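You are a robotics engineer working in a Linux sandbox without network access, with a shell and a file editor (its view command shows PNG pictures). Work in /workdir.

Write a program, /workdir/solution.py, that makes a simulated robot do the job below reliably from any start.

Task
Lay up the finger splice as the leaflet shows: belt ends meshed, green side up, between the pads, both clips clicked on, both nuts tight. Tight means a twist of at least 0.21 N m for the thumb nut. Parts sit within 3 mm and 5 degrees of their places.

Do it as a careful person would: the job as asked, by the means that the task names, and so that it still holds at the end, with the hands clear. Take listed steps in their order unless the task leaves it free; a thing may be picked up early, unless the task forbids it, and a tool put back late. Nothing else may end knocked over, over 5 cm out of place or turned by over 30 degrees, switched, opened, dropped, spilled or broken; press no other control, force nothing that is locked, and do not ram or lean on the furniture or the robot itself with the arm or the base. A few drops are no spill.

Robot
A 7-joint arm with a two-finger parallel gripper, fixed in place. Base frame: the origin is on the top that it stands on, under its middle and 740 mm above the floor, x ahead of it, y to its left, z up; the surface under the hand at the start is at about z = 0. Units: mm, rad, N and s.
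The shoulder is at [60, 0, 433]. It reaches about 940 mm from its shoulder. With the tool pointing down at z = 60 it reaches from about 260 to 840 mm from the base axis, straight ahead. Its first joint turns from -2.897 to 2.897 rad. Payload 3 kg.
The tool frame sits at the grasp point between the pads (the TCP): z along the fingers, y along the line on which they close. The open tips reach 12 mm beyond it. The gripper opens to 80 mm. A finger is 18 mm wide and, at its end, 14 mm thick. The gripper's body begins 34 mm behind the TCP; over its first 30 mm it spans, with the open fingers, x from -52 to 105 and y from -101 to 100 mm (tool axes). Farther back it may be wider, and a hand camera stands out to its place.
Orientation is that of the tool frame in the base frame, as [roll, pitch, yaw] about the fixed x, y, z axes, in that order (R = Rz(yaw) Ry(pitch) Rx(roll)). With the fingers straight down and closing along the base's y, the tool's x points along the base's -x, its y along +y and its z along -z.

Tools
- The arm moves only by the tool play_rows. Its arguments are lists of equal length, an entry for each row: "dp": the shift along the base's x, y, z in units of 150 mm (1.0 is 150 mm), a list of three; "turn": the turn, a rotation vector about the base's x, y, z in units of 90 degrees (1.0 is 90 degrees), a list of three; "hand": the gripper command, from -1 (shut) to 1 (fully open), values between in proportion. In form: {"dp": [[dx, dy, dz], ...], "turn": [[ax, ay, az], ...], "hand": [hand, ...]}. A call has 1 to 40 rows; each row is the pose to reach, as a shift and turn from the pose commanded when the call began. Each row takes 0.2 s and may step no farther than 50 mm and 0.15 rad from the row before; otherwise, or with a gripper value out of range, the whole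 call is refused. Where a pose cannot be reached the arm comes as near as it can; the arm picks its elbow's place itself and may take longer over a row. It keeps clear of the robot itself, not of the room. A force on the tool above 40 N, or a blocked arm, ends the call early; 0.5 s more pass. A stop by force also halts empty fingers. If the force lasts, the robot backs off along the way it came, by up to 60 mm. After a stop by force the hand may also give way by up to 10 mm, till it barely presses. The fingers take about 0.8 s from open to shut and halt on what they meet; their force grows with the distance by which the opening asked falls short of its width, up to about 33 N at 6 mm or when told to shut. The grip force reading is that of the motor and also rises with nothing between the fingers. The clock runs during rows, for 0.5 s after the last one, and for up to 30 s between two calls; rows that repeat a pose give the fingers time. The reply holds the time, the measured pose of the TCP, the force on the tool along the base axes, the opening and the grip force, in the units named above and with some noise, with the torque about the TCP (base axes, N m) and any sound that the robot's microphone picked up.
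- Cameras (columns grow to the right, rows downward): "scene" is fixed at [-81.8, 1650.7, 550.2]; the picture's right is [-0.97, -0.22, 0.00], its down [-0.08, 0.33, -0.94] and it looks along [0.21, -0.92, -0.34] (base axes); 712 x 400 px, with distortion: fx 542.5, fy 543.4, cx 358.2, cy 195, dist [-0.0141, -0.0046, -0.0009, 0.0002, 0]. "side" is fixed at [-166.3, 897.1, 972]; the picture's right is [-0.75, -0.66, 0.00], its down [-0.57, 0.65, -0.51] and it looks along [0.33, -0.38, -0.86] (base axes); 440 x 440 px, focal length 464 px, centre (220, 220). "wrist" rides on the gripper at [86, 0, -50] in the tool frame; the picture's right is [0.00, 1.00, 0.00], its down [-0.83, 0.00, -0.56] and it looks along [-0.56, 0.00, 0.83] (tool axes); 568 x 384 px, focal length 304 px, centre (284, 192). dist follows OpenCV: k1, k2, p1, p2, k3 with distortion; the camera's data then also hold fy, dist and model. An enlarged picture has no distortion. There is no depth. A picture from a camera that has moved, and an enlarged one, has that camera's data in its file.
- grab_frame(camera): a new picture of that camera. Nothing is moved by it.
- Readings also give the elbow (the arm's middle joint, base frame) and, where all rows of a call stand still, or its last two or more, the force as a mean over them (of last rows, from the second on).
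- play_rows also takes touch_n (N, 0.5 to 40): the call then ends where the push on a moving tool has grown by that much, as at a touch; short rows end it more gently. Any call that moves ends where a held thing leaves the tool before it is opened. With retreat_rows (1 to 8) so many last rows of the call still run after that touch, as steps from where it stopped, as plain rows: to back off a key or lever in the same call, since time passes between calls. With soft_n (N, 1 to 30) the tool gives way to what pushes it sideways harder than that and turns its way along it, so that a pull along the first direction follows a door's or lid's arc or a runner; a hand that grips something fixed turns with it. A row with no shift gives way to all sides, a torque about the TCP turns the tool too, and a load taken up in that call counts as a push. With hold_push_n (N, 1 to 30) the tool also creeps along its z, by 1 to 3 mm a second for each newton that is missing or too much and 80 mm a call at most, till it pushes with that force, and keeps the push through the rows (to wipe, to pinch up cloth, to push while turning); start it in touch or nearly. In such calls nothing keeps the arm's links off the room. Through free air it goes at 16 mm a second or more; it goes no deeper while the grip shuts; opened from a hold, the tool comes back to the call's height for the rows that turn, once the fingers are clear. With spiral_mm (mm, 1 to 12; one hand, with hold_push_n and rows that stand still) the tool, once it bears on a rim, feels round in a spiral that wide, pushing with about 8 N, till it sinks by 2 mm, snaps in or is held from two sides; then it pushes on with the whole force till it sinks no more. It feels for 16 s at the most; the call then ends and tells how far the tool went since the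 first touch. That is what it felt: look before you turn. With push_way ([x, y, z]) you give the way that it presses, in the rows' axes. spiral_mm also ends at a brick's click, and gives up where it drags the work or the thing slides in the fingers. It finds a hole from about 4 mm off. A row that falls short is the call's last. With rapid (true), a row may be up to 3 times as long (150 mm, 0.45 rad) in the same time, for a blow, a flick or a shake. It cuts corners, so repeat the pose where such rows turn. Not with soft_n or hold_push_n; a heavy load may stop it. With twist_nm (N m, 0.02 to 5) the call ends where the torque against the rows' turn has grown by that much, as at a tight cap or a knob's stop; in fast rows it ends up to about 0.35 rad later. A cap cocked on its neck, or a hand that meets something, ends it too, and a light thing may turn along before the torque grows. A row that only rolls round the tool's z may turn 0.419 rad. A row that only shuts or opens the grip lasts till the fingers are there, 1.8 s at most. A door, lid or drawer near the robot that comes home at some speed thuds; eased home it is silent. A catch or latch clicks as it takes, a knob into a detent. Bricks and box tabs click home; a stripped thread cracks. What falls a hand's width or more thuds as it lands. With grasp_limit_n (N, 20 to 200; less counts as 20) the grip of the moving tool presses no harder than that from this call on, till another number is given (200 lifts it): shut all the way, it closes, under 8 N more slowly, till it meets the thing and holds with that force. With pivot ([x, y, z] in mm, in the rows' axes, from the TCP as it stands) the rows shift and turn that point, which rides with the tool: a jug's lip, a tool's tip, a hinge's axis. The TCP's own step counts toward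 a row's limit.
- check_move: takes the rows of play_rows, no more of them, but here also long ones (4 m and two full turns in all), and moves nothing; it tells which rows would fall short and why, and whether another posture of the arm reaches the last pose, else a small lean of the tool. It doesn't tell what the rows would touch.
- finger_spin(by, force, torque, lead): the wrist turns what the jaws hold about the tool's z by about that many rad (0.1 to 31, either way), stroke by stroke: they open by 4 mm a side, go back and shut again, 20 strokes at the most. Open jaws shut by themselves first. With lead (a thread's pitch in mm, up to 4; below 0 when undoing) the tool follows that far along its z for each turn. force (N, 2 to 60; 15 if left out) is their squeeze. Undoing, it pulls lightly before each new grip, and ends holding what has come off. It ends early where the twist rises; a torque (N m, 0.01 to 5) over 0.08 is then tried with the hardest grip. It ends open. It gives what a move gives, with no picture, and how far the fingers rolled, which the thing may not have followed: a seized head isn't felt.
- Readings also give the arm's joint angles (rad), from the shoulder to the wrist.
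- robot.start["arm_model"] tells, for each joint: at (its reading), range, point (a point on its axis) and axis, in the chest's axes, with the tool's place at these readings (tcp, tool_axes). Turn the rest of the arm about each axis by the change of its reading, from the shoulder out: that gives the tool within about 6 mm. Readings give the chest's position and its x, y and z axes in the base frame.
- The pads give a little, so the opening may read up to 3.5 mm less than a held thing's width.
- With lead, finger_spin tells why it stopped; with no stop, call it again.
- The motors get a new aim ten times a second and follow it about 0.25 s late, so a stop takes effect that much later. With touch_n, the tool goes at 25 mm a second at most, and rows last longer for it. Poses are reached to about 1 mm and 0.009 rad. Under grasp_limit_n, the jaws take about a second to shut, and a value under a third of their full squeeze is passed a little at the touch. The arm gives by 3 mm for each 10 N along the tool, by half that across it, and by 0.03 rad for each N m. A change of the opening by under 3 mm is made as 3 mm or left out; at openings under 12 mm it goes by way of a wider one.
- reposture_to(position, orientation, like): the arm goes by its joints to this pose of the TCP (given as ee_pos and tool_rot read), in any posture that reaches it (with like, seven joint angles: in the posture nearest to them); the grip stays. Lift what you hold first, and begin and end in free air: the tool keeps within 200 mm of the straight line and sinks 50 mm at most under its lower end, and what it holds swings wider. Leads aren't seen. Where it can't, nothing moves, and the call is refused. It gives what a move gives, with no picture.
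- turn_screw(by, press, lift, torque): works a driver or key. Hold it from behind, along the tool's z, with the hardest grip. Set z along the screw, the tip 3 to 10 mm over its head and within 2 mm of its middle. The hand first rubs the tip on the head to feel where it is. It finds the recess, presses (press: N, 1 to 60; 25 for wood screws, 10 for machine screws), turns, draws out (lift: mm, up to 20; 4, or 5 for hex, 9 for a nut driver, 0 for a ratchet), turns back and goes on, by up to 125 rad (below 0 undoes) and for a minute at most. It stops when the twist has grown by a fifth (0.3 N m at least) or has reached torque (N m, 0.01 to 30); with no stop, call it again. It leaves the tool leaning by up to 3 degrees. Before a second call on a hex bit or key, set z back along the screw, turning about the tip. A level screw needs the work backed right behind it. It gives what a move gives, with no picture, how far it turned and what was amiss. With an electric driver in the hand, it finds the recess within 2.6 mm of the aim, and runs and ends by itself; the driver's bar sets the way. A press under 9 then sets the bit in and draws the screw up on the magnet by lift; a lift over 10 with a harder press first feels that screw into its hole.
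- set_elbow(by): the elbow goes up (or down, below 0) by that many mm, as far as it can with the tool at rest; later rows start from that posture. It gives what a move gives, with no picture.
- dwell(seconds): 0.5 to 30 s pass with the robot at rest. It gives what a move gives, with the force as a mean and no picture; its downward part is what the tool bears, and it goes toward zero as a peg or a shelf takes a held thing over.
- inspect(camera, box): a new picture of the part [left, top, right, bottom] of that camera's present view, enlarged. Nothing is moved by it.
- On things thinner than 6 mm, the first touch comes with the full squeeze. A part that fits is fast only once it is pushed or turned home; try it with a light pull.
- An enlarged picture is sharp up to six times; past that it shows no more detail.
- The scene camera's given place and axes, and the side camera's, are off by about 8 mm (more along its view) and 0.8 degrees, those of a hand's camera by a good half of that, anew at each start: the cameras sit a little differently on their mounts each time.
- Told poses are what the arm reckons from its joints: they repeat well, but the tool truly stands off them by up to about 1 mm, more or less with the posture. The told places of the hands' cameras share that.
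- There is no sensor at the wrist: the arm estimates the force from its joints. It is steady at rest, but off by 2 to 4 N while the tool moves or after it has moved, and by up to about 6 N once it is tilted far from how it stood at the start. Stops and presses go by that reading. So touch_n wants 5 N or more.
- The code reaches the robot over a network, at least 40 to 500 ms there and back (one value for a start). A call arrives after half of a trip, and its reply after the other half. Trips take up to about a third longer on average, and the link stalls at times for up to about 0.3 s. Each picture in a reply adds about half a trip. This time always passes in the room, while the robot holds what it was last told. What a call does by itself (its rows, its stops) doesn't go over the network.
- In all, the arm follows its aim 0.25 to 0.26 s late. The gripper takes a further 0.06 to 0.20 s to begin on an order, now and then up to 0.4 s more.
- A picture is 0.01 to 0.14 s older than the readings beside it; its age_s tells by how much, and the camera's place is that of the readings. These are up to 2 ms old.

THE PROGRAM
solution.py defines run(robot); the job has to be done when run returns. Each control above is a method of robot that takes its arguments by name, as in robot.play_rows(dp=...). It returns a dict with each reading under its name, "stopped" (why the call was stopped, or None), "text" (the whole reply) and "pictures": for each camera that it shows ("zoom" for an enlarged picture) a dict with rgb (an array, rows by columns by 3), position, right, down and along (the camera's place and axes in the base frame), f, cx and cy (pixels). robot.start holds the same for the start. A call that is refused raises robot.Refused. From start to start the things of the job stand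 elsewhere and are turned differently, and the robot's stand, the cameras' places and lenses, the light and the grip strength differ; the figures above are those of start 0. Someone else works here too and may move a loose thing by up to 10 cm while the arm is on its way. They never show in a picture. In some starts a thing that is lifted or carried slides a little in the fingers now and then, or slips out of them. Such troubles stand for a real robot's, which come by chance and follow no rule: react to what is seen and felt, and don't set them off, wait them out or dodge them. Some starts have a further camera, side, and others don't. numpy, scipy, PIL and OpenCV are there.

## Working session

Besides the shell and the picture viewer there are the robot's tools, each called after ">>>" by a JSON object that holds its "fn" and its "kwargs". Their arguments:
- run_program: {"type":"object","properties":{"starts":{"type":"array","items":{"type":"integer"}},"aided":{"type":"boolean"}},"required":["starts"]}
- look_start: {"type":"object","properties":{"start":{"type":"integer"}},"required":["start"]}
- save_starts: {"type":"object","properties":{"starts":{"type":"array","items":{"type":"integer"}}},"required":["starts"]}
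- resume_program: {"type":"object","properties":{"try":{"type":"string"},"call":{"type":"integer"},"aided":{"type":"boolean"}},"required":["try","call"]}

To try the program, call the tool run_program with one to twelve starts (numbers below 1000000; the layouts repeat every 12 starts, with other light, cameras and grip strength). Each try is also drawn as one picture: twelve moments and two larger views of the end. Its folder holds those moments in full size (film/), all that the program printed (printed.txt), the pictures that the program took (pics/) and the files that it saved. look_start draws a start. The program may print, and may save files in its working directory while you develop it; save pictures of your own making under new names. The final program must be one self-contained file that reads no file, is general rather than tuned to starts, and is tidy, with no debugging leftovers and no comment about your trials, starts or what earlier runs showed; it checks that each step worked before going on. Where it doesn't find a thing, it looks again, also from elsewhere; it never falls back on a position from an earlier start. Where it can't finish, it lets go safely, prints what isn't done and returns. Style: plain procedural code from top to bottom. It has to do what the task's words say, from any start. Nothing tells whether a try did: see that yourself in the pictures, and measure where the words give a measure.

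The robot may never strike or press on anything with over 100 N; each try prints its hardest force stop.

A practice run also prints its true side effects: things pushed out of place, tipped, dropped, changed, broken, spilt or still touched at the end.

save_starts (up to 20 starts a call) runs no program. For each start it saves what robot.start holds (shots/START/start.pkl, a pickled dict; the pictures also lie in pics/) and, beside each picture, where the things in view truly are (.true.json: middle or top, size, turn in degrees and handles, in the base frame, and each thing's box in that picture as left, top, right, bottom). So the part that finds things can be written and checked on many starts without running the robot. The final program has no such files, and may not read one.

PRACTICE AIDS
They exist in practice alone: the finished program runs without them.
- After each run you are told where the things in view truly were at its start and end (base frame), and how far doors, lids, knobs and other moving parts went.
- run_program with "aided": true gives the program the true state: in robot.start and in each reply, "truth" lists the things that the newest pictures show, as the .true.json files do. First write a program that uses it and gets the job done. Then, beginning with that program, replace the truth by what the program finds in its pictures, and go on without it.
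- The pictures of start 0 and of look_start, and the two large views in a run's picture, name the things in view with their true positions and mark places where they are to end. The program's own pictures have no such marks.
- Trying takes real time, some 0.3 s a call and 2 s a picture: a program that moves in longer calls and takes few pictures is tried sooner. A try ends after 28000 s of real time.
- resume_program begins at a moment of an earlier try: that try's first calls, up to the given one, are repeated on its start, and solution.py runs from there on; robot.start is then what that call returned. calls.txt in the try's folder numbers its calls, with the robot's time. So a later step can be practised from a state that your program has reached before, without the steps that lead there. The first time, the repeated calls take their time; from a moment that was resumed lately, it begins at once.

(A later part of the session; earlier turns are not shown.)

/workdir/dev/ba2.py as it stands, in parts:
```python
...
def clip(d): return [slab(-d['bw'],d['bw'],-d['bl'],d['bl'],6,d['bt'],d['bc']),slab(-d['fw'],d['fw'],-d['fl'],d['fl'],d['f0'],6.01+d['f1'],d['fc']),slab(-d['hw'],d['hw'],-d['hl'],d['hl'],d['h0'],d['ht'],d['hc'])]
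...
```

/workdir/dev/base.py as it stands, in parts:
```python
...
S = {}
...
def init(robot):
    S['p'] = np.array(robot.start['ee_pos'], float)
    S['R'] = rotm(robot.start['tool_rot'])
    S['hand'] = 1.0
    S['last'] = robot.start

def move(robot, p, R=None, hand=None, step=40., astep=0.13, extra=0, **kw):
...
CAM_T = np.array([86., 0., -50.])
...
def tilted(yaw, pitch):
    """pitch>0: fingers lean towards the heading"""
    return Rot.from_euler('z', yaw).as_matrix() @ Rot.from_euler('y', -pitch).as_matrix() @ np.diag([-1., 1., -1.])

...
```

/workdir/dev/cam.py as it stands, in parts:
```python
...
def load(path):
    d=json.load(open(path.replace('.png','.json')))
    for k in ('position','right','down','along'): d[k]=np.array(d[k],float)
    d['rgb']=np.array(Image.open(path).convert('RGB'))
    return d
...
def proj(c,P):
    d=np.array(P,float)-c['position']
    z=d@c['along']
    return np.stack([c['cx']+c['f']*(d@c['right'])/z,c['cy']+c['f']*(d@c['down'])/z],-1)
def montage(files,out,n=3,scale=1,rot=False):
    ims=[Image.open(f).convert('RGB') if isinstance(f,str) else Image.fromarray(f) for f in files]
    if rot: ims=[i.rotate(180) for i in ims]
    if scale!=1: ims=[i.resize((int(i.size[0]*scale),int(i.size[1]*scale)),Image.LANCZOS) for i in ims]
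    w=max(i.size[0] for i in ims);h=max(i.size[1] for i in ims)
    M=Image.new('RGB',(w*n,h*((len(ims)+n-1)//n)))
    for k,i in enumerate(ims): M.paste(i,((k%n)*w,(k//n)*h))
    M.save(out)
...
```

>>> {"fn": "run_program", "kwargs": {"starts": [2]}}

```text
start 2: the program ran to its end; ended at 110 s after 304 calls; force stops 0; side effects: none; picture: runs/007_start2/film.png
truly, at the start (base frame, mm): fingered belt end middle [559.0, 470.0, 17.0], turned -121.0 degrees; silicone pad middle [239.0, 20.0, 5.0], turned -132.0 degrees; fingered belt end middle [622.0, 432.0, 17.0], turned -121.0 degrees; silicone pad middle [277.0, -66.0, 5.0], turned -153.0 degrees; pressure plate middle [258.0, -286.0, 6.0], turned -25.0 degrees; hold-down clip middle [709.0, 267.0, 9.0], turned -134.0 degrees; thumb nut middle [320.0, -137.0, 9.0], turned 162.0 degrees; hold-down clip middle [834.0, 274.0, 14.0], turned -135.0 degrees; thumb nut middle [229.0, -123.0, 9.0], turned -108.0 degrees; leaflet middle [641.0, -87.0, 133.0], turned -146.0 degrees
truly, at the end (base frame, mm): fingered belt end middle [559.0, 470.0, 17.0], turned -121.0 degrees; silicone pad middle [239.0, 20.0, 5.0], turned -132.0 degrees; fingered belt end middle [622.0, 432.0, 17.0], turned -121.0 degrees; silicone pad middle [277.0, -66.0, 5.0], turned -153.0 degrees; pressure plate middle [258.0, -286.0, 6.0], turned -25.0 degrees; hold-down clip middle [709.0, 267.0, 9.0], turned -134.0 degrees; thumb nut middle [320.0, -137.0, 9.0], turned 162.0 degrees; hold-down clip middle [834.0, 274.0, 14.0], turned -135.0 degrees; thumb nut middle [229.0, -123.0, 9.0], turned -108.0 degrees; leaflet middle [641.0, -87.0, 133.0], turned -146.0 degrees; roll of belting middle [311.0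, -495.0, 20.0], turned 45.0 degrees
1/2     B5/2    B39/3       OK       OK
50      B8/2    B75/3    B79/3    B80/3    B72/3
75     B64/2    B49/2    B19/2    B36/2    B54/2
(143, -133) camera up
-75     B40/2    B30/2    B17/2     B4/2    B69/3
-50     J17/2    B53/3    B28/3    B12/3       OK
-25     B39/3    B34/3    B25/3     B6/3       OK
0     B39/3    B34/3    B26/3     B8/3       OK
25     B39/3    B35/3    B27/3    B10/3       OK
50     B42/3    B36/3    B29/3    B14/3       OK
75    B136/2    B11/2    B55/3    B35/3    B10/3
(143, -133) camera down
-75     B40/2    B29/2    B16/2    B81/3    B67/3
-50      B6/2    B51/3    B27/3       OK       OK
-25     B80/3     B4/3       OK       OK       OK
0      B4/2     B4/3       OK       OK       OK
25     B67/3     B4/3       OK       OK       OK
50     B46/3     B9/3       OK       OK       OK
75     B37/2    B13/2    B55/3    B35/3       OK
(138, -152) camera up
-75     B12/2    B76/3    B65/3    B53/3    B37/3
-50     B38/3    B25/3       OK       OK       OK
-25     B35/3    B21/3       OK       OK       OK
0     B36/3    B27/3     B5/3       OK       OK
25     B35/3    B27/3     B6/3       OK       OK
50     B73/3    B20/3       OK       OK       OK
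75     B41/2    B27/2    B79/3    B44/3    B28/3
(138, -152) camera down
-75     B12/2    B76/3    B65/3    B53/3    B37/3
-50     B39/3     B4/3       OK       OK       OK
-25     B17/3     B4/3       OK       OK       OK
0     B18/3     B4/3       OK       OK       OK
25     B18/3     B4/3       OK       OK       OK
50     B73/3    B20/3       OK       OK       OK
75     B41/2    B33/2    B79/3    B42/3    B24/3
(186, 142) camera up
-75     B26/2    B32/3    B21/3     B8/3       OK
-50     B50/3    B32/3    B22/3    B11/3       OK
-25     B47/3    B27/3    B12/3     B4/3       OK
0     B54/3    B57/3    B52/3    B34/3    B47/3
25    J132/2    B80/3    B10/2     B6/2    B21/2
50    J176/2   J158/2   J132/2    B99/2    B83/2
75      J2/1     J2/1     J2/1     J2/1     B0/1
(186, 142) camera down
-75     B27/2    B32/3    B21/3     B8/3       OK
-50     B50/3    B32/3    B22/3    B11/3       OK
-25     B34/3    B24/3    B14/3     B4/3       OK
0     B14/2    B59/3    B50/3     B7/3    B47/3
25    J132/2    B72/2    B60/2    B40/2    B27/2
50    J173/2   J158/2   J132/2   B126/2   B127/2
75      J2/1     J2/1     J2/1     J2/1     B0/1
would fall short: row 1, 2, 3 (row 1: the arm would meet the robot's body; short by 0.0 mm and 0.105 rad; no clear posture reaches the last pose from here)
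```

```bash
cd /workdir; head -17 runs/007_start2/printed.txt
```

```text
(191, 23) camera up
-75     B57/2    B36/2     B4/2    B12/2    B12/2
-50     J12/2    B50/3    B25/3       OK       OK
-25    J33*/2       OK       OK       OK       OK
0    J61*/2       OK       OK       OK       OK
25     B16/2    B30/3     B6/3       OK       OK
50      B6/2    B70/3    B80/3    B80/3    B74/3
75      J0/1    B49/2    B19/2    B36/2    B54/2
(191, 23) camera down
-75     B60/2    B39/2     B6/2    B12/2    B12/2
-50     B14/2    B77/3    B26/3       OK       OK
-25     B33/2     B5/2    B40/3       OK       OK
0     B35/2     B4/2    B35/3       OK       OK
25     B31/2     B5/2    B39/3       OK       OK
50      B8/2    B75/3    B79/3    B80/3    B72/3
75     B64/2    B49/2    B19/2    B36/2    B54/2
(143, -133) camera up
```

```bash
cd /workdir; cat > /tmp/a.py <<'EOF'
import sys,glob,pickle; sys.path.insert(0,'dev')
from cam import *
np.set_printoptions(precision=1,suppress=True,linewidth=150)
def plane(c,o,ex,ey,x0,x1,y0,y1,s):
    x,y=np.meshgrid(x0+(np.arange(int((x1-x0)*s))+.5)/s,y0+(np.arange(int((y1-y0)*s))+.5)/s)
    P=o+x[...,None]*ex+y[...,None]*ey
    uv=(proj(c,P)-.5).astype(np.float32)
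    im=cv2.remap(c['rgb'],uv[...,0],uv[...,1],cv2.INTER_CUBIC)
    for k in range(-300,300,20):
        col=(255,0,0) if k%100==0 else (0,200,255)
        im[::4,int((k-x0)*s):int((k-x0)*s)+1][...]=col if x0<k<x1 else im[::4,int((k-x0)*s):int((k-x0)*s)+1]
        if y0<k<y1: im[int((k-y0)*s),::4]=col
    return im
out=[]
for n,p,rpy,ax in (('012',[499.9, 559.7, 200.9],[-3.141, 0.004, 2.728],0),('016',[500.2, 559.8, 200.1],[3.136, 0.002, -1.986],1)):
    c=load(f'runs/005_start1/pics/{n}_zoom.png');R=Rot.from_euler('xyz',rpy).as_matrix()
    out.append(plane(c,np.array(p),R[:,ax],R[:,2],-130,130,-210,30,3))
montage(out,'pics/m.png',2)
EOF
python3 /tmp/a.py
```

```text
(no output)
```

View /workdir/pics/m.png

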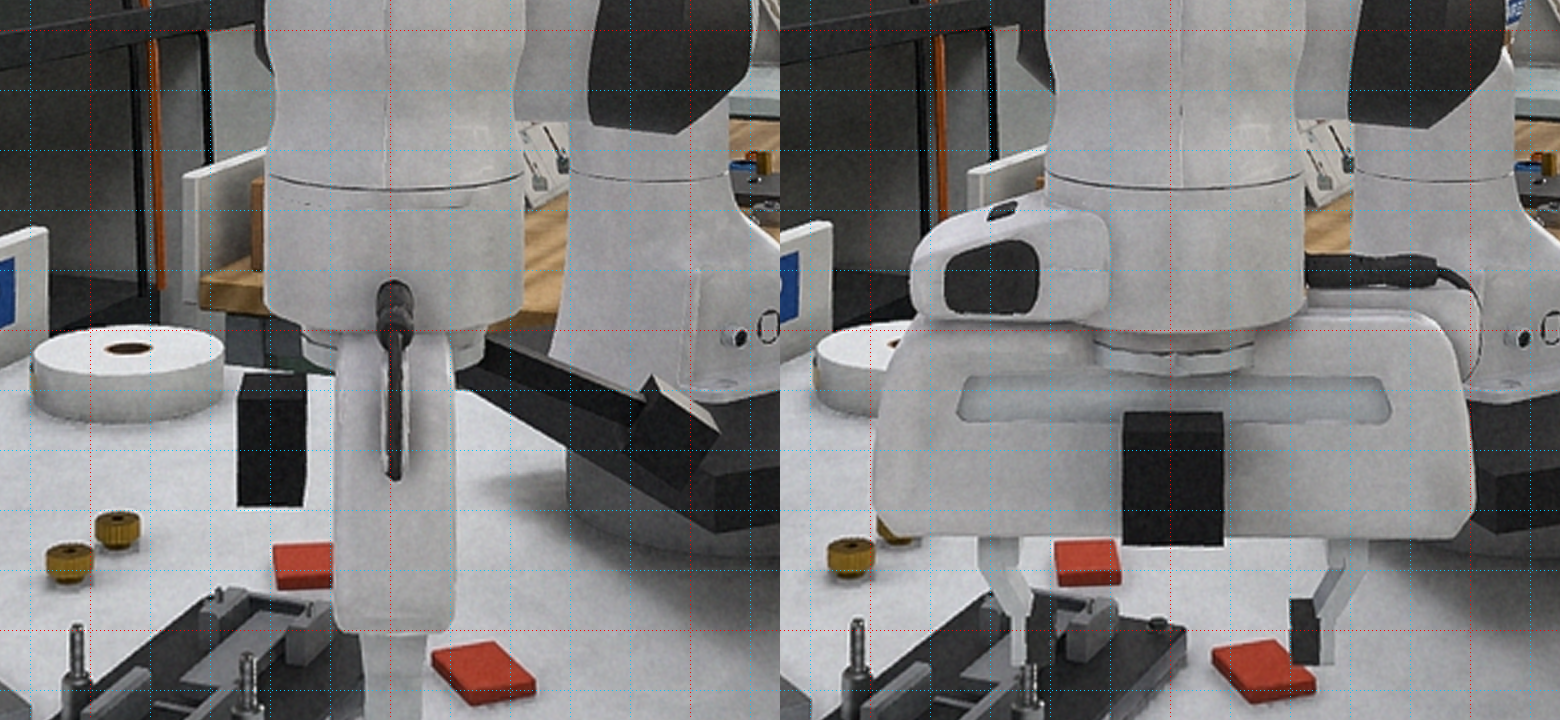

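```bash
cd /workdir; cat dev/base.py > solution.py; cat >> solution.py <<'EOF'

def run(robot):
    init(robot)
    rad = np.radians
    move(robot, S['p'] * [1, 1, 0] + [0, 0, 480])
    az = [-55, -15, 25, 65]
    if S['p'][1] > 100: az = az[::-1]
    for a in az:
        R = tilted(rad(a), rad(-12))
        p = np.array([60 + 250 * np.cos(rad(a)), 250 * np.sin(rad(a)), 620]) - R @ CAM_T
        r = move(robot, p, R, extra=1)
        print(a, np.round(np.array(r['ee_pos']) - p, 1), r['joint angles'])
        robot.grab_frame(camera='wrist')
EOF
```

```text
(no output)
```

>>> {"fn": "run_program", "kwargs": {"starts": [0,1,2,3,4,5,6,7,8,9,10,11]}}

```text
start 0: the program ran to its end; ended at 12 s after 9 calls; force stops 0; side effects: none; picture: runs/008_start0/film.png
truly, at the start (base frame, mm): fingered belt end middle [119.0, 717.0, 17.0], turned -51.0 degrees; silicone pad middle [131.0, 269.0, 5.0], turned -39.0 degrees; fingered belt end middle [176.0, 763.0, 17.0], turned -51.0 degrees; silicone pad middle [242.0, 49.0, 5.0], turned 158.0 degrees; pressure plate middle [376.0, -34.0, 6.0], turned 65.0 degrees; hold-down clip middle [363.0, 694.0, 14.0], turned -77.0 degrees; thumb nut middle [379.0, 233.0, 9.0], turned -58.0 degrees; hold-down clip middle [348.0, 619.0, 14.0], turned -118.0 degrees; thumb nut middle [274.0, 154.0, 9.0], turned -57.0 degrees; leaflet middle [567.0, 428.0, 133.0], turned -101.0 degrees
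truly, at the end (base frame, mm): fingered belt end middle [119.0, 717.0, 17.0], turned -51.0 degrees; silicone pad middle [131.0, 269.0, 5.0], turned -39.0 degrees; fingered belt end middle [176.0, 763.0, 17.0], turned -51.0 degrees; silicone pad middle [242.0, 49.0, 5.0], turned 158.0 degrees; pressure plate middle [376.0, -34.0, 6.0], turned 65.0 degrees; hold-down clip middle [363.0, 694.0, 14.0], turned -77.0 degrees; thumb nut middle [379.0, 233.0, 9.0], turned -58.0 degrees; hold-down clip middle [348.0, 619.0, 14.0], turned -118.0 degrees; thumb nut middle [274.0, 154.0, 9.0], turned -57.0 degrees
65 [0.3 0.1 0.1] [1.23, -0.604, -0.073, 2.299, -0.033, 1.653, 0.038]
25 [ 0.  -0.4 -0.1] [0.915, -0.649, -0.353, 2.292, -0.168, 1.681, 0.215]
-15 [-0.4 -0.8 -0.1] [0.555, -0.763, -0.576, 2.283, -0.307, 1.726, 0.396]
-55 [-0.4 -0.5  0.1] [0.171, -0.939, -0.735, 2.26, -0.456, 1.827, 0.609]

start 1: the program ran to its end; ended at 11 s after 9 calls; force stops 0; side effects: none; picture: runs/008_start1/film.png
truly, at the start (base frame, mm): fingered belt end middle [616.0, 545.0, 17.0], turned -102.0 degrees; silicone pad middle [287.0, 198.0, 5.0], turned -92.0 degrees; fingered belt end middle [688.0, 529.0, 17.0], turned -102.0 degrees; silicone pad middle [319.0, 9.0, 5.0], turned -107.0 degrees; pressure plate middle [568.0, 98.0, 6.0], turned 14.0 degrees; hold-down clip middle [726.0, 391.0, 9.0], turned 33.0 degrees; thumb nut middle [459.0, -42.0, 9.0], turned -121.0 degrees; hold-down clip middle [726.0, 276.0, 9.0], turned -24.0 degrees; thumb nut middle [415.0, -87.0, 9.0], turned -151.0 degrees; leaflet middle [739.0, -7.0, 133.0], turned -136.0 degrees
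truly, at the end (base frame, mm): fingered belt end middle [616.0, 545.0, 17.0], turned -102.0 degrees; silicone pad middle [287.0, 198.0, 5.0], turned -92.0 degrees; fingered belt end middle [688.0, 529.0, 17.0], turned -102.0 degrees; silicone pad middle [319.0, 9.0, 5.0], turned -107.0 degrees; pressure plate middle [568.0, 98.0, 6.0], turned 14.0 degrees; hold-down clip middle [726.0, 391.0, 9.0], turned 33.0 degrees; thumb nut middle [459.0, -42.0, 9.0], turned -121.0 degrees; hold-down clip middle [726.0, 276.0, 9.0], turned -24.0 degrees; thumb nut middle [415.0, -87.0, 9.0], turned -151.0 degrees
-55 [-0.2 -0.3 -0.4] [-0.485, -0.654, -0.351, 2.297, -0.166, 1.67, 0.213]
-15 [0.1 0.1 0.1] [-0.161, -0.6, -0.075, 2.295, -0.035, 1.66, 0.044]
25 [-0.4  0.2 -0.2] [0.164, -0.618, 0.204, 2.297, 0.093, 1.662, -0.117]
65 [-0.8 -0.6 -0.3] [0.503, -0.695, 0.457, 2.292, 0.229, 1.695, -0.29]

start 2: the program ran to its end; ended at 11 s after 9 calls; force stops 0; side effects: none; picture: runs/008_start2/film.png
truly, at the start (base frame, mm): fingered belt end middle [559.0, 470.0, 17.0], turned -121.0 degrees; silicone pad middle [239.0, 20.0, 5.0], turned -132.0 degrees; fingered belt end middle [622.0, 432.0, 17.0], turned -121.0 degrees; silicone pad middle [277.0, -66.0, 5.0], turned -153.0 degrees; pressure plate middle [258.0, -286.0, 6.0], turned -25.0 degrees; hold-down clip middle [709.0, 267.0, 9.0], turned -134.0 degrees; thumb nut middle [320.0, -137.0, 9.0], turned 162.0 degrees; hold-down clip middle [834.0, 274.0, 14.0], turned -135.0 degrees; thumb nut middle [229.0, -123.0, 9.0], turned -108.0 degrees; leaflet middle [641.0, -87.0, 133.0], turned -146.0 degrees
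truly, at the end (base frame, mm): fingered belt end middle [559.0, 470.0, 17.0], turned -121.0 degrees; silicone pad middle [239.0, 20.0, 5.0], turned -132.0 degrees; fingered belt end middle [622.0, 432.0, 17.0], turned -121.0 degrees; silicone pad middle [277.0, -66.0, 5.0], turned -153.0 degrees; pressure plate middle [258.0, -286.0, 6.0], turned -25.0 degrees; hold-down clip middle [709.0, 267.0, 9.0], turned -134.0 degrees; thumb nut middle [320.0, -137.0, 9.0], turned 162.0 degrees; hold-down clip middle [834.0, 274.0, 14.0], turned -135.0 degrees; thumb nut middle [229.0, -123.0, 9.0], turned -108.0 degrees
-55 [-0.7  0.5 -0. ] [-0.45, -0.661, -0.375, 2.293, -0.178, 1.679, 0.227]
-15 [-0.2  0.4 -0.1] [-0.129, -0.609, -0.099, 2.3, -0.044, 1.651, 0.058]
25 [-0.4  0.5 -0.4] [0.194, -0.614, 0.183, 2.299, 0.082, 1.658, -0.106]
65 [-0.6 -0.4 -0.1] [0.531, -0.684, 0.442, 2.29, 0.215, 1.693, -0.276]

start 3: the program ran to its end; ended at 12 s after 9 calls; force stops 0; side effects: none; picture: runs/008_start3/film.png
truly, at the start (base frame, mm): fingered belt end middle [680.0, 431.0, 17.0], turned -141.0 degrees; silicone pad middle [243.0, 128.0, 5.0], turned -162.0 degrees; fingered belt end middle [727.0, 374.0, 17.0], turned -141.0 degrees; silicone pad middle [187.0, -52.0, 5.0], turned -128.0 degrees; pressure plate middle [435.0, -66.0, 6.0], turned 161.0 degrees; hold-down clip middle [681.0, 221.0, 9.0], turned 45.0 degrees; thumb nut middle [353.0, -21.0, 9.0], turned -142.0 degrees; hold-down clip middle [807.0, 302.0, 9.0], turned -80.0 degrees; thumb nut middle [308.0, -50.0, 9.0], turned -165.0 degrees; leaflet middle [668.0, -120.0, 133.0], turned -140.0 degrees
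truly, at the end (base frame, mm): fingered belt end middle [680.0, 431.0, 17.0], turned -141.0 degrees; silicone pad middle [243.0, 128.0, 5.0], turned -162.0 degrees; fingered belt end middle [727.0, 374.0, 17.0], turned -141.0 degrees; silicone pad middle [187.0, -52.0, 5.0], turned -128.0 degrees; pressure plate middle [435.0, -66.0, 6.0], turned 161.0 degrees; hold-down clip middle [681.0, 221.0, 9.0], turned 45.0 degrees; thumb nut middle [353.0, -21.0, 9.0], turned -142.0 degrees; hold-down clip middle [807.0, 302.0, 9.0], turned -80.0 degrees; thumb nut middle [308.0, -50.0, 9.0], turned -165.0 degrees
65 [-0.5  0.   0.1] [0.684, -0.646, 0.333, 2.293, 0.157, 1.674, -0.201]
25 [ 0.  -0.6  0.3] [0.356, -0.6, 0.059, 2.295, 0.028, 1.658, -0.037]
-15 [-0.5 -0.5 -0.2] [0.04, -0.62, -0.227, 2.295, -0.105, 1.667, 0.131]
-55 [-0.8 -0.  -0.1] [-0.288, -0.709, -0.485, 2.29, -0.244, 1.7, 0.314]

start 4: the program ran to its end; ended at 11 s after 9 calls; force stops 0; side effects: none; picture: runs/008_start4/film.png
truly, at the start (base frame, mm): fingered belt end middle [585.0, 331.0, 17.0], turned -146.0 degrees; silicone pad middle [256.0, -143.0, 5.0], turned -110.0 degrees; fingered belt end middle [626.0, 269.0, 17.0], turned -146.0 degrees; silicone pad middle [137.0, -175.0, 5.0], turned -143.0 degrees; pressure plate middle [445.0, -78.0, 6.0], turned -75.0 degrees; hold-down clip middle [623.0, 47.0, 9.0], turned -34.0 degrees; thumb nut middle [334.0, -225.0, 9.0], turned -170.0 degrees; hold-down clip middle [820.0, 270.0, 9.0], turned 16.0 degrees; thumb nut middle [186.0, -212.0, 9.0], turned 158.0 degrees; belt rest middle [613.0, 305.0, 7.0], turned -146.0 degrees
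truly, at the end (base frame, mm): fingered belt end middle [585.0, 331.0, 17.0], turned -146.0 degrees; silicone pad middle [256.0, -143.0, 5.0], turned -110.0 degrees; fingered belt end middle [626.0, 269.0, 17.0], turned -146.0 degrees; silicone pad middle [137.0, -175.0, 5.0], turned -143.0 degrees; pressure plate middle [445.0, -78.0, 6.0], turned -75.0 degrees; hold-down clip middle [623.0, 47.0, 9.0], turned -34.0 degrees; thumb nut middle [334.0, -225.0, 9.0], turned -170.0 degrees; hold-down clip middle [820.0, 270.0, 9.0], turned 16.0 degrees; thumb nut middle [186.0, -212.0, 9.0], turned 158.0 degrees
65 [ 0.2 -0.5  0.5] [1.072, -0.6, 0.045, 2.295, 0.023, 1.658, -0.031]
25 [-0.1 -0.8  0.2] [0.742, -0.623, -0.23, 2.297, -0.103, 1.662, 0.134]
-15 [-0.3 -0.7  0.2] [0.426, -0.707, -0.497, 2.285, -0.248, 1.707, 0.323]
-55 [-0.5 -0.1 -0. ] [0.044, -0.855, -0.679, 2.271, -0.393, 1.78, 0.513]

start 5: the program ran to its end; ended at 12 s after 9 calls; force stops 0; side effects: none; picture: runs/008_start5/film.png
truly, at the start (base frame, mm): fingered belt end middle [608.0, 409.0, 17.0], turned -108.0 degrees; silicone pad middle [193.0, 31.0, 5.0], turned -14.0 degrees; fingered belt end middle [679.0, 386.0, 17.0], turned -108.0 degrees; silicone pad middle [225.0, -55.0, 5.0], turned -113.0 degrees; pressure plate middle [540.0, -26.0, 6.0], turned 155.0 degrees; hold-down clip middle [775.0, 190.0, 9.0], turned 50.0 degrees; thumb nut middle [311.0, -67.0, 9.0], turned -105.0 degrees; hold-down clip middle [818.0, 344.0, 9.0], turned -46.0 degrees; thumb nut middle [243.0, -138.0, 9.0], turned -168.0 degrees; belt rest middle [646.0, 406.0, 7.0], turned -108.0 degrees
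truly, at the end (base frame, mm): fingered belt end middle [608.0, 409.0, 17.0], turned -108.0 degrees; silicone pad middle [193.0, 31.0, 5.0], turned -14.0 degrees; fingered belt end middle [679.0, 386.0, 17.0], turned -108.0 degrees; silicone pad middle [225.0, -55.0, 5.0], turned -113.0 degrees; pressure plate middle [540.0, -26.0, 6.0], turned 155.0 degrees; hold-down clip middle [775.0, 190.0, 9.0], turned 50.0 degrees; thumb nut middle [311.0, -67.0, 9.0], turned -105.0 degrees; hold-down clip middle [818.0, 344.0, 9.0], turned -46.0 degrees; thumb nut middle [243.0, -138.0, 9.0], turned -168.0 degrees
65 [-0.1 -0.7 -0.2] [1.04, -0.606, 0.072, 2.3, 0.031, 1.655, -0.042]
25 [-0.1 -0.6 -0.1] [0.719, -0.621, -0.211, 2.299, -0.098, 1.658, 0.122]
-15 [-0.1 -0.4  0.1] [0.408, -0.7, -0.483, 2.285, -0.243, 1.703, 0.309]
-55 [-0.6  0.2  0.5] [0.035, -0.852, -0.674, 2.272, -0.386, 1.777, 0.508]

start 6: the program ran to its end; ended at 11 s after 9 calls; force stops 0; side effects: none; picture: runs/008_start6/film.png
truly, at the start (base frame, mm): fingered belt end middle [598.0, 355.0, 17.0], turned -154.0 degrees; silicone pad middle [191.0, 23.0, 5.0], turned -119.0 degrees; fingered belt end middle [630.0, 288.0, 17.0], turned -154.0 degrees; silicone pad middle [143.0, -133.0, 5.0], turned 68.0 degrees; pressure plate middle [464.0, -50.0, 6.0], turned 30.0 degrees; hold-down clip middle [576.0, 98.0, 14.0], turned -158.0 degrees; thumb nut middle [244.0, -213.0, 9.0], turned -133.0 degrees; hold-down clip middle [680.0, 125.0, 9.0], turned 108.0 degrees; thumb nut middle [98.0, -221.0, 9.0], turned 137.0 degrees; leaflet middle [612.0, -234.0, 133.0], turned -135.0 degrees
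truly, at the end (base frame, mm): fingered belt end middle [598.0, 355.0, 17.0], turned -154.0 degrees; silicone pad middle [191.0, 23.0, 5.0], turned -119.0 degrees; fingered belt end middle [630.0, 288.0, 17.0], turned -154.0 degrees; silicone pad middle [143.0, -133.0, 5.0], turned 68.0 degrees; pressure plate middle [464.0, -50.0, 6.0], turned 30.0 degrees; hold-down clip middle [576.0, 98.0, 14.0], turned -158.0 degrees; thumb nut middle [244.0, -213.0, 9.0], turned -133.0 degrees; hold-down clip middle [680.0, 125.0, 9.0], turned 108.0 degrees; thumb nut middle [98.0, -221.0, 9.0], turned 137.0 degrees
-55 [-0.6  0.1  0.4] [-0.773, -0.607, -0.141, 2.295, -0.063, 1.662, 0.079]
-15 [0.1 0.5 0.2] [-0.435, -0.604, 0.129, 2.293, 0.059, 1.662, -0.077]
25 [-0.6  0.3 -0.4] [-0.122, -0.67, 0.41, 2.292, 0.199, 1.686, -0.26]
65 [-0.8  0.2 -0.2] [0.239, -0.799, 0.623, 2.279, 0.339, 1.745, -0.445]

start 7: the program ran to its end; ended at 10 s after 9 calls; force stops 0; side effects: none; picture: runs/008_start7/film.png
truly, at the start (base frame, mm): fingered belt end middle [131.0, 784.0, 17.0], turned -109.0 degrees; silicone pad middle [78.0, 310.0, 5.0], turned -125.0 degrees; fingered belt end middle [201.0, 760.0, 17.0], turned -109.0 degrees; silicone pad middle [192.0, 77.0, 5.0], turned -101.0 degrees; pressure plate middle [372.0, 382.0, 6.0], turned -131.0 degrees; hold-down clip middle [369.0, 687.0, 14.0], turned -95.0 degrees; thumb nut middle [290.0, 155.0, 9.0], turned -4.0 degrees; hold-down clip middle [432.0, 738.0, 9.0], turned -81.0 degrees; thumb nut middle [414.0, 133.0, 9.0], turned -124.0 degrees
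truly, at the end (base frame, mm): fingered belt end middle [131.0, 784.0, 17.0], turned -109.0 degrees; silicone pad middle [78.0, 310.0, 5.0], turned -125.0 degrees; fingered belt end middle [201.0, 760.0, 17.0], turned -109.0 degrees; silicone pad middle [192.0, 77.0, 5.0], turned -101.0 degrees; pressure plate middle [372.0, 382.0, 6.0], turned -131.0 degrees; hold-down clip middle [369.0, 687.0, 14.0], turned -95.0 degrees; thumb nut middle [290.0, 155.0, 9.0], turned -4.0 degrees; hold-down clip middle [432.0, 738.0, 9.0], turned -81.0 degrees; thumb nut middle [414.0, 133.0, 9.0], turned -124.0 degrees
65 [-232.4   27.1  -61.2] [0.52, -1.304, 0.833, 2.47, 0.824, 1.796, 0.826]
25 [-388.7  183.6  -61.2] [0.52, -1.302, 0.831, 2.471, 0.824, 1.796, 0.824]
-15 [-404.9  362.7  -61.1] [0.456, -1.518, 0.763, 2.536, 0.845, 1.979, 0.838]
-55 [-280.1  540.2  -61.3] [0.463, -1.532, 0.757, 2.543, 0.845, 1.988, 0.86]

start 8: the program ran to its end; ended at 11 s after 9 calls; force stops 0; side effects: none; picture: runs/008_start8/film.png
truly, at the start (base frame, mm): fingered belt end middle [590.0, 573.0, 17.0], turned -111.0 degrees; silicone pad middle [268.0, 229.0, 5.0], turned -96.0 degrees; fingered belt end middle [659.0, 547.0, 17.0], turned -111.0 degrees; silicone pad middle [186.0, 142.0, 5.0], turned -155.0 degrees; pressure plate middle [508.0, 109.0, 6.0], turned -106.0 degrees; hold-down clip middle [633.0, 301.0, 14.0], turned -136.0 degrees; thumb nut middle [375.0, -5.0, 9.0], turned -123.0 degrees; hold-down clip middle [715.0, 413.0, 9.0], turned -94.0 degrees; thumb nut middle [281.0, 13.0, 9.0], turned -167.0 degrees
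truly, at the end (base frame, mm): fingered belt end middle [590.0, 573.0, 17.0], turned -111.0 degrees; silicone pad middle [268.0, 229.0, 5.0], turned -96.0 degrees; fingered belt end middle [659.0, 547.0, 17.0], turned -111.0 degrees; silicone pad middle [186.0, 142.0, 5.0], turned -155.0 degrees; pressure plate middle [508.0, 109.0, 6.0], turned -106.0 degrees; hold-down clip middle [633.0, 301.0, 14.0], turned -136.0 degrees; thumb nut middle [375.0, -5.0, 9.0], turned -123.0 degrees; hold-down clip middle [715.0, 413.0, 9.0], turned -94.0 degrees; thumb nut middle [281.0, 13.0, 9.0], turned -167.0 degrees
65 [-0.5 -0.6 -0.3] [1.119, -0.606, 0.012, 2.302, 0.005, 1.653, -0.005]
25 [ 0.  -0.3  0.4] [0.791, -0.632, -0.264, 2.297, -0.122, 1.663, 0.157]
-15 [-0.4 -0.7 -0.2] [0.475, -0.724, -0.527, 2.285, -0.269, 1.716, 0.344]
-55 [-0.5 -0.   0.3] [0.091, -0.888, -0.7, 2.269, -0.417, 1.794, 0.552]

start 9: the program ran to its end; ended at 11 s after 9 calls; force stops 0; side effects: none; picture: runs/008_start9/film.png
truly, at the start (base frame, mm): fingered belt end middle [757.0, -105.0, 17.0], turned -146.0 degrees; silicone pad middle [230.0, -246.0, 5.0], turned -151.0 degrees; fingered belt end middle [799.0, -166.0, 17.0], turned -146.0 degrees; silicone pad middle [144.0, -150.0, 5.0], turned -54.0 degrees; pressure plate middle [374.0, -372.0, 6.0], turned -110.0 degrees; hold-down clip middle [687.0, -305.0, 14.0], turned -158.0 degrees; thumb nut middle [152.0, -337.0, 9.0], turned -151.0 degrees; hold-down clip middle [714.0, -389.0, 9.0], turned 61.0 degrees; thumb nut middle [119.0, -271.0, 9.0], turned -162.0 degrees
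truly, at the end (base frame, mm): fingered belt end middle [757.0, -105.0, 17.0], turned -146.0 degrees; silicone pad middle [230.0, -246.0, 5.0], turned -151.0 degrees; fingered belt end middle [799.0, -166.0, 17.0], turned -146.0 degrees; silicone pad middle [144.0, -150.0, 5.0], turned -54.0 degrees; pressure plate middle [374.0, -372.0, 6.0], turned -110.0 degrees; hold-down clip middle [687.0, -305.0, 14.0], turned -158.0 degrees; thumb nut middle [152.0, -337.0, 9.0], turned -151.0 degrees; hold-down clip middle [714.0, -389.0, 9.0], turned 61.0 degrees; thumb nut middle [119.0, -271.0, 9.0], turned -162.0 degrees
-55 [-0.8 -0.  -0. ] [-0.433, -0.661, -0.387, 2.29, -0.185, 1.684, 0.241]
-15 [-0.1  0.3 -0.1] [-0.112, -0.607, -0.112, 2.299, -0.052, 1.655, 0.065]
25 [-0.2  0.7 -0.3] [0.209, -0.609, 0.171, 2.295, 0.077, 1.662, -0.098]
65 [-1.   0.1 -0. ] [0.545, -0.679, 0.431, 2.288, 0.209, 1.691, -0.271]

start 10: the program ran to its end; ended at 11 s after 9 calls; force stops 0; side effects: none; picture: runs/008_start10/film.png
truly, at the start (base frame, mm): fingered belt end middle [591.0, 470.0, 17.0], turned -124.0 degrees; silicone pad middle [319.0, 153.0, 5.0], turned -168.0 degrees; fingered belt end middle [652.0, 429.0, 17.0], turned -124.0 degrees; silicone pad middle [211.0, 109.0, 5.0], turned -139.0 degrees; pressure plate middle [521.0, -31.0, 6.0], turned 115.0 degrees; hold-down clip middle [766.0, 171.0, 9.0], turned -77.0 degrees; thumb nut middle [354.0, -172.0, 9.0], turned -146.0 degrees; hold-down clip middle [840.0, 309.0, 9.0], turned 50.0 degrees; thumb nut middle [239.0, -109.0, 9.0], turned -149.0 degrees; leaflet middle [747.0, -69.0, 133.0], turned -132.0 degrees; belt rest middle [626.0, 457.0, 7.0], turned -124.0 degrees
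truly, at the end (base frame, mm): fingered belt end middle [591.0, 470.0, 17.0], turned -124.0 degrees; silicone pad middle [319.0, 153.0, 5.0], turned -168.0 degrees; fingered belt end middle [652.0, 429.0, 17.0], turned -124.0 degrees; silicone pad middle [211.0, 109.0, 5.0], turned -139.0 degrees; pressure plate middle [521.0, -31.0, 6.0], turned 115.0 degrees; hold-down clip middle [766.0, 171.0, 9.0], turned -77.0 degrees; thumb nut middle [354.0, -172.0, 9.0], turned -146.0 degrees; hold-down clip middle [840.0, 309.0, 9.0], turned 50.0 degrees; thumb nut middle [239.0, -109.0, 9.0], turned -149.0 degrees
65 [-1.   0.2 -0.3] [0.801, -0.625, 0.251, 2.295, 0.115, 1.667, -0.145]
25 [ 0.4 -0.5 -0.2] [0.466, -0.602, -0.024, 2.299, -0.009, 1.653, 0.014]
-15 [-0.3 -0.5 -0.1] [0.145, -0.635, -0.304, 2.293, -0.141, 1.672, 0.178]
-55 [-0.5 -0.4  0.1] [-0.199, -0.737, -0.543, 2.285, -0.281, 1.716, 0.367]

start 11: the program ran to its end; ended at 11 s after 9 calls; force stops 0; side effects: none; picture: runs/008_start11/film.png
truly, at the start (base frame, mm): fingered belt end middle [758.0, -187.0, 17.0], turned 177.0 degrees; silicone pad middle [219.0, -228.0, 5.0], turned 107.0 degrees; fingered belt end middle [754.0, -261.0, 17.0], turned 177.0 degrees; silicone pad middle [64.0, -331.0, 5.0], turned 171.0 degrees; pressure plate middle [271.0, -24.0, 6.0], turned -109.0 degrees; hold-down clip middle [674.0, -435.0, 14.0], turned 167.0 degrees; thumb nut middle [233.0, -297.0, 9.0], turned 177.0 degrees; hold-down clip middle [767.0, -414.0, 9.0], turned 30.0 degrees; thumb nut middle [5.0, -230.0, 9.0], turned -7.0 degrees
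truly, at the end (base frame, mm): fingered belt end middle [758.0, -187.0, 17.0], turned 177.0 degrees; silicone pad middle [219.0, -228.0, 5.0], turned 107.0 degrees; fingered belt end middle [754.0, -261.0, 17.0], turned 177.0 degrees; silicone pad middle [64.0, -331.0, 5.0], turned 171.0 degrees; pressure plate middle [271.0, -24.0, 6.0], turned -109.0 degrees; hold-down clip middle [674.0, -435.0, 14.0], turned 167.0 degrees; thumb nut middle [233.0, -297.0, 9.0], turned 177.0 degrees; hold-down clip middle [767.0, -414.0, 9.0], turned 30.0 degrees; thumb nut middle [5.0, -230.0, 9.0], turned -7.0 degrees
-55 [-0.4 -0.1 -0.1] [-0.34, -0.686, -0.45, 2.288, -0.22, 1.696, 0.286]
-15 [ 0.   0.2 -0. ] [-0.023, -0.614, -0.178, 2.297, -0.082, 1.658, 0.106]
25 [0.1 0.6 0.2] [0.29, -0.602, 0.11, 2.293, 0.051, 1.66, -0.058]
65 [-0.6  0.2  0.3] [0.637, -0.656, 0.367, 2.293, 0.175, 1.677, -0.22]
```

```bash
cd /workdir; python3 -c "
import sys,glob; sys.path.insert(0,'dev')
from cam import *
f=[]
for s in (2,6,11): f+=[x for x in sorted(glob.glob(f'runs/008_start{s}/pics/*wrist.png'))[1:]]
montage(f,'pics/m.png',4,0.85)
"
```

```text
(no output)
```

View /workdir/pics/m.png

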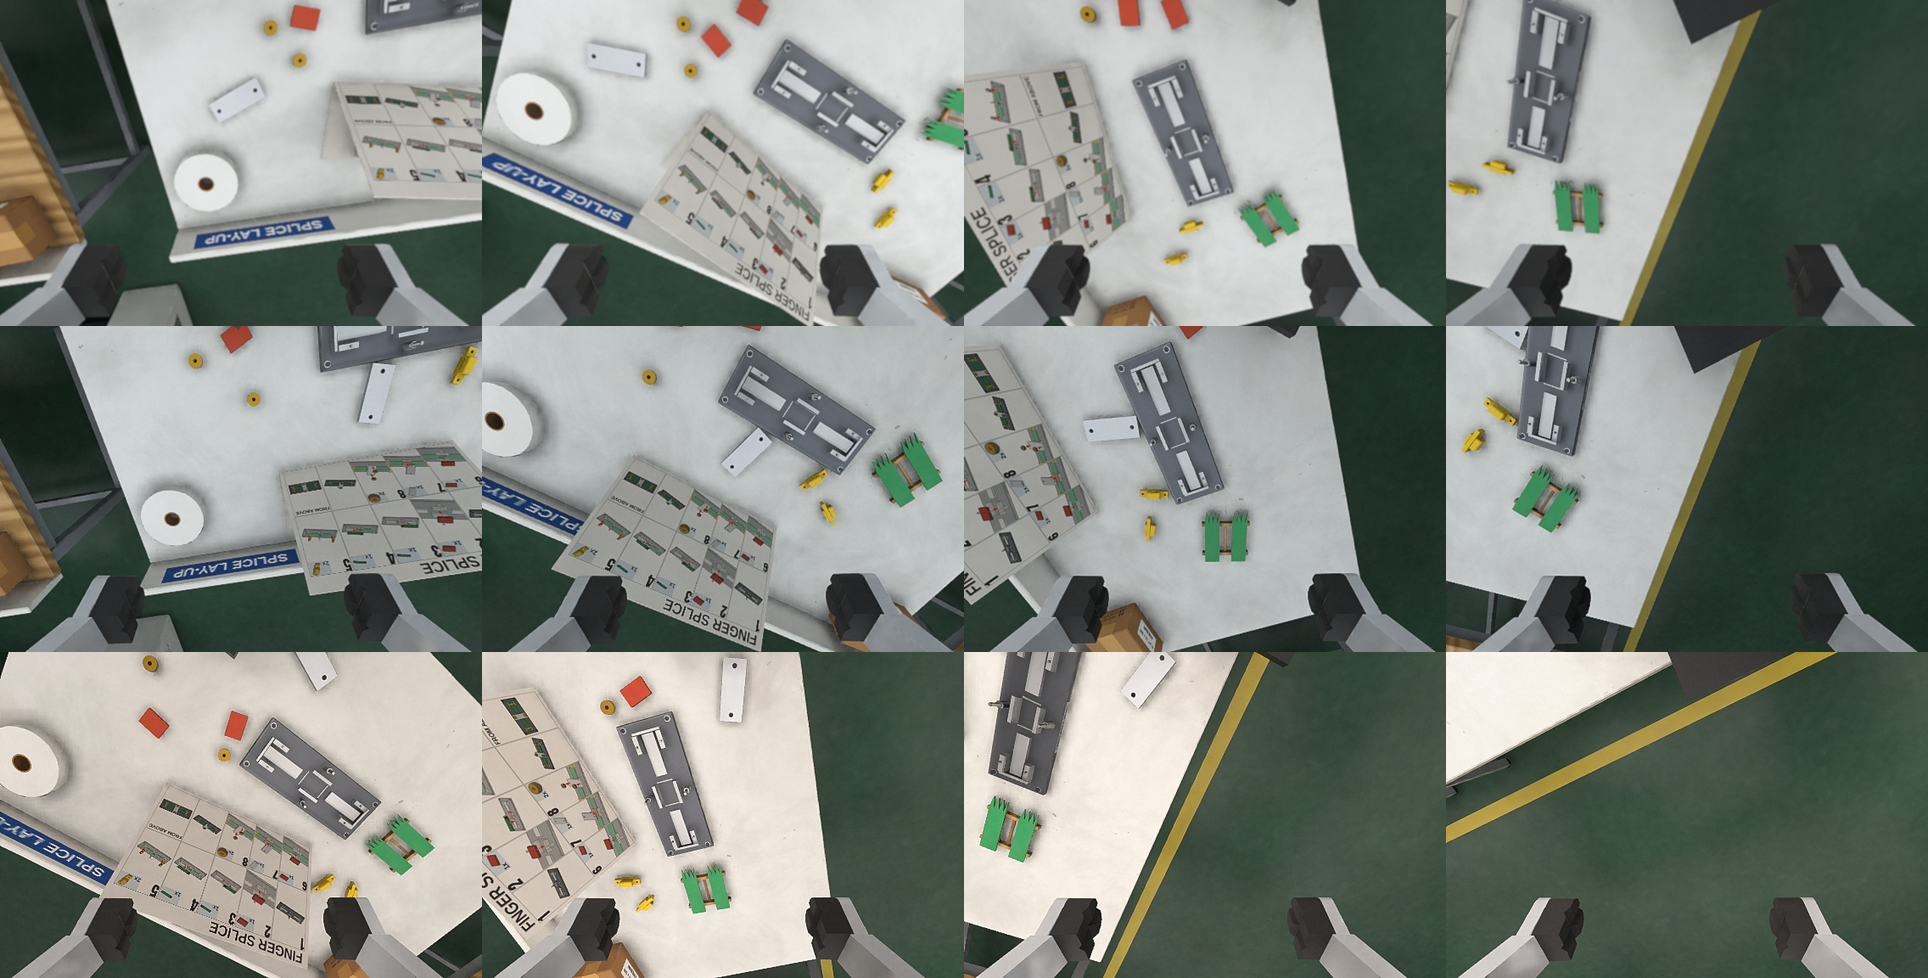

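```bash
cd /workdir; cat > /tmp/a.py <<'EOF'
import sys,glob; sys.path.insert(0,'dev')
from cam import *
out=[]
for s,k in ((0,1),(1,1),(2,1),(3,2),(4,2),(5,2),(6,1),(8,1),(9,0),(10,2),(11,0),(0,0)):
    f=sorted(glob.glob(f'runs/008_start{s}/pics/*wrist.png'))[1:][k]
    im=cv2.GaussianBlur(load(f)['rgb'].astype(np.float32),(0,0),1.5)
    v=im.min(2);b=v>np.percentile(v,75);wh=np.median(im[b],0)
    n=im/wh;c=np.log(n[...,0]+.02)-np.log(n[...,2]+.02)
    print(s,wh.round())
    o=np.clip(128+c*1000,0,255).astype(np.uint8)
    out.append(cv2.applyColorMap(o,cv2.COLORMAP_TURBO)[...,::-1].copy())
montage(out,'pics/m.png',4,0.6)
EOF
python3 /tmp/a.py
```

```text
0 [188. 186. 181.]
1 [227. 225. 227.]
2 [219. 223. 222.]
3 [193. 188. 181.]
4 [217. 216. 205.]
5 [232. 228. 219.]
6 [191. 196. 196.]
8 [229. 221. 215.]
9 [210. 201. 190.]
10 [213. 203. 185.]
11 [221. 213. 203.]
0 [201. 200. 195.]
```

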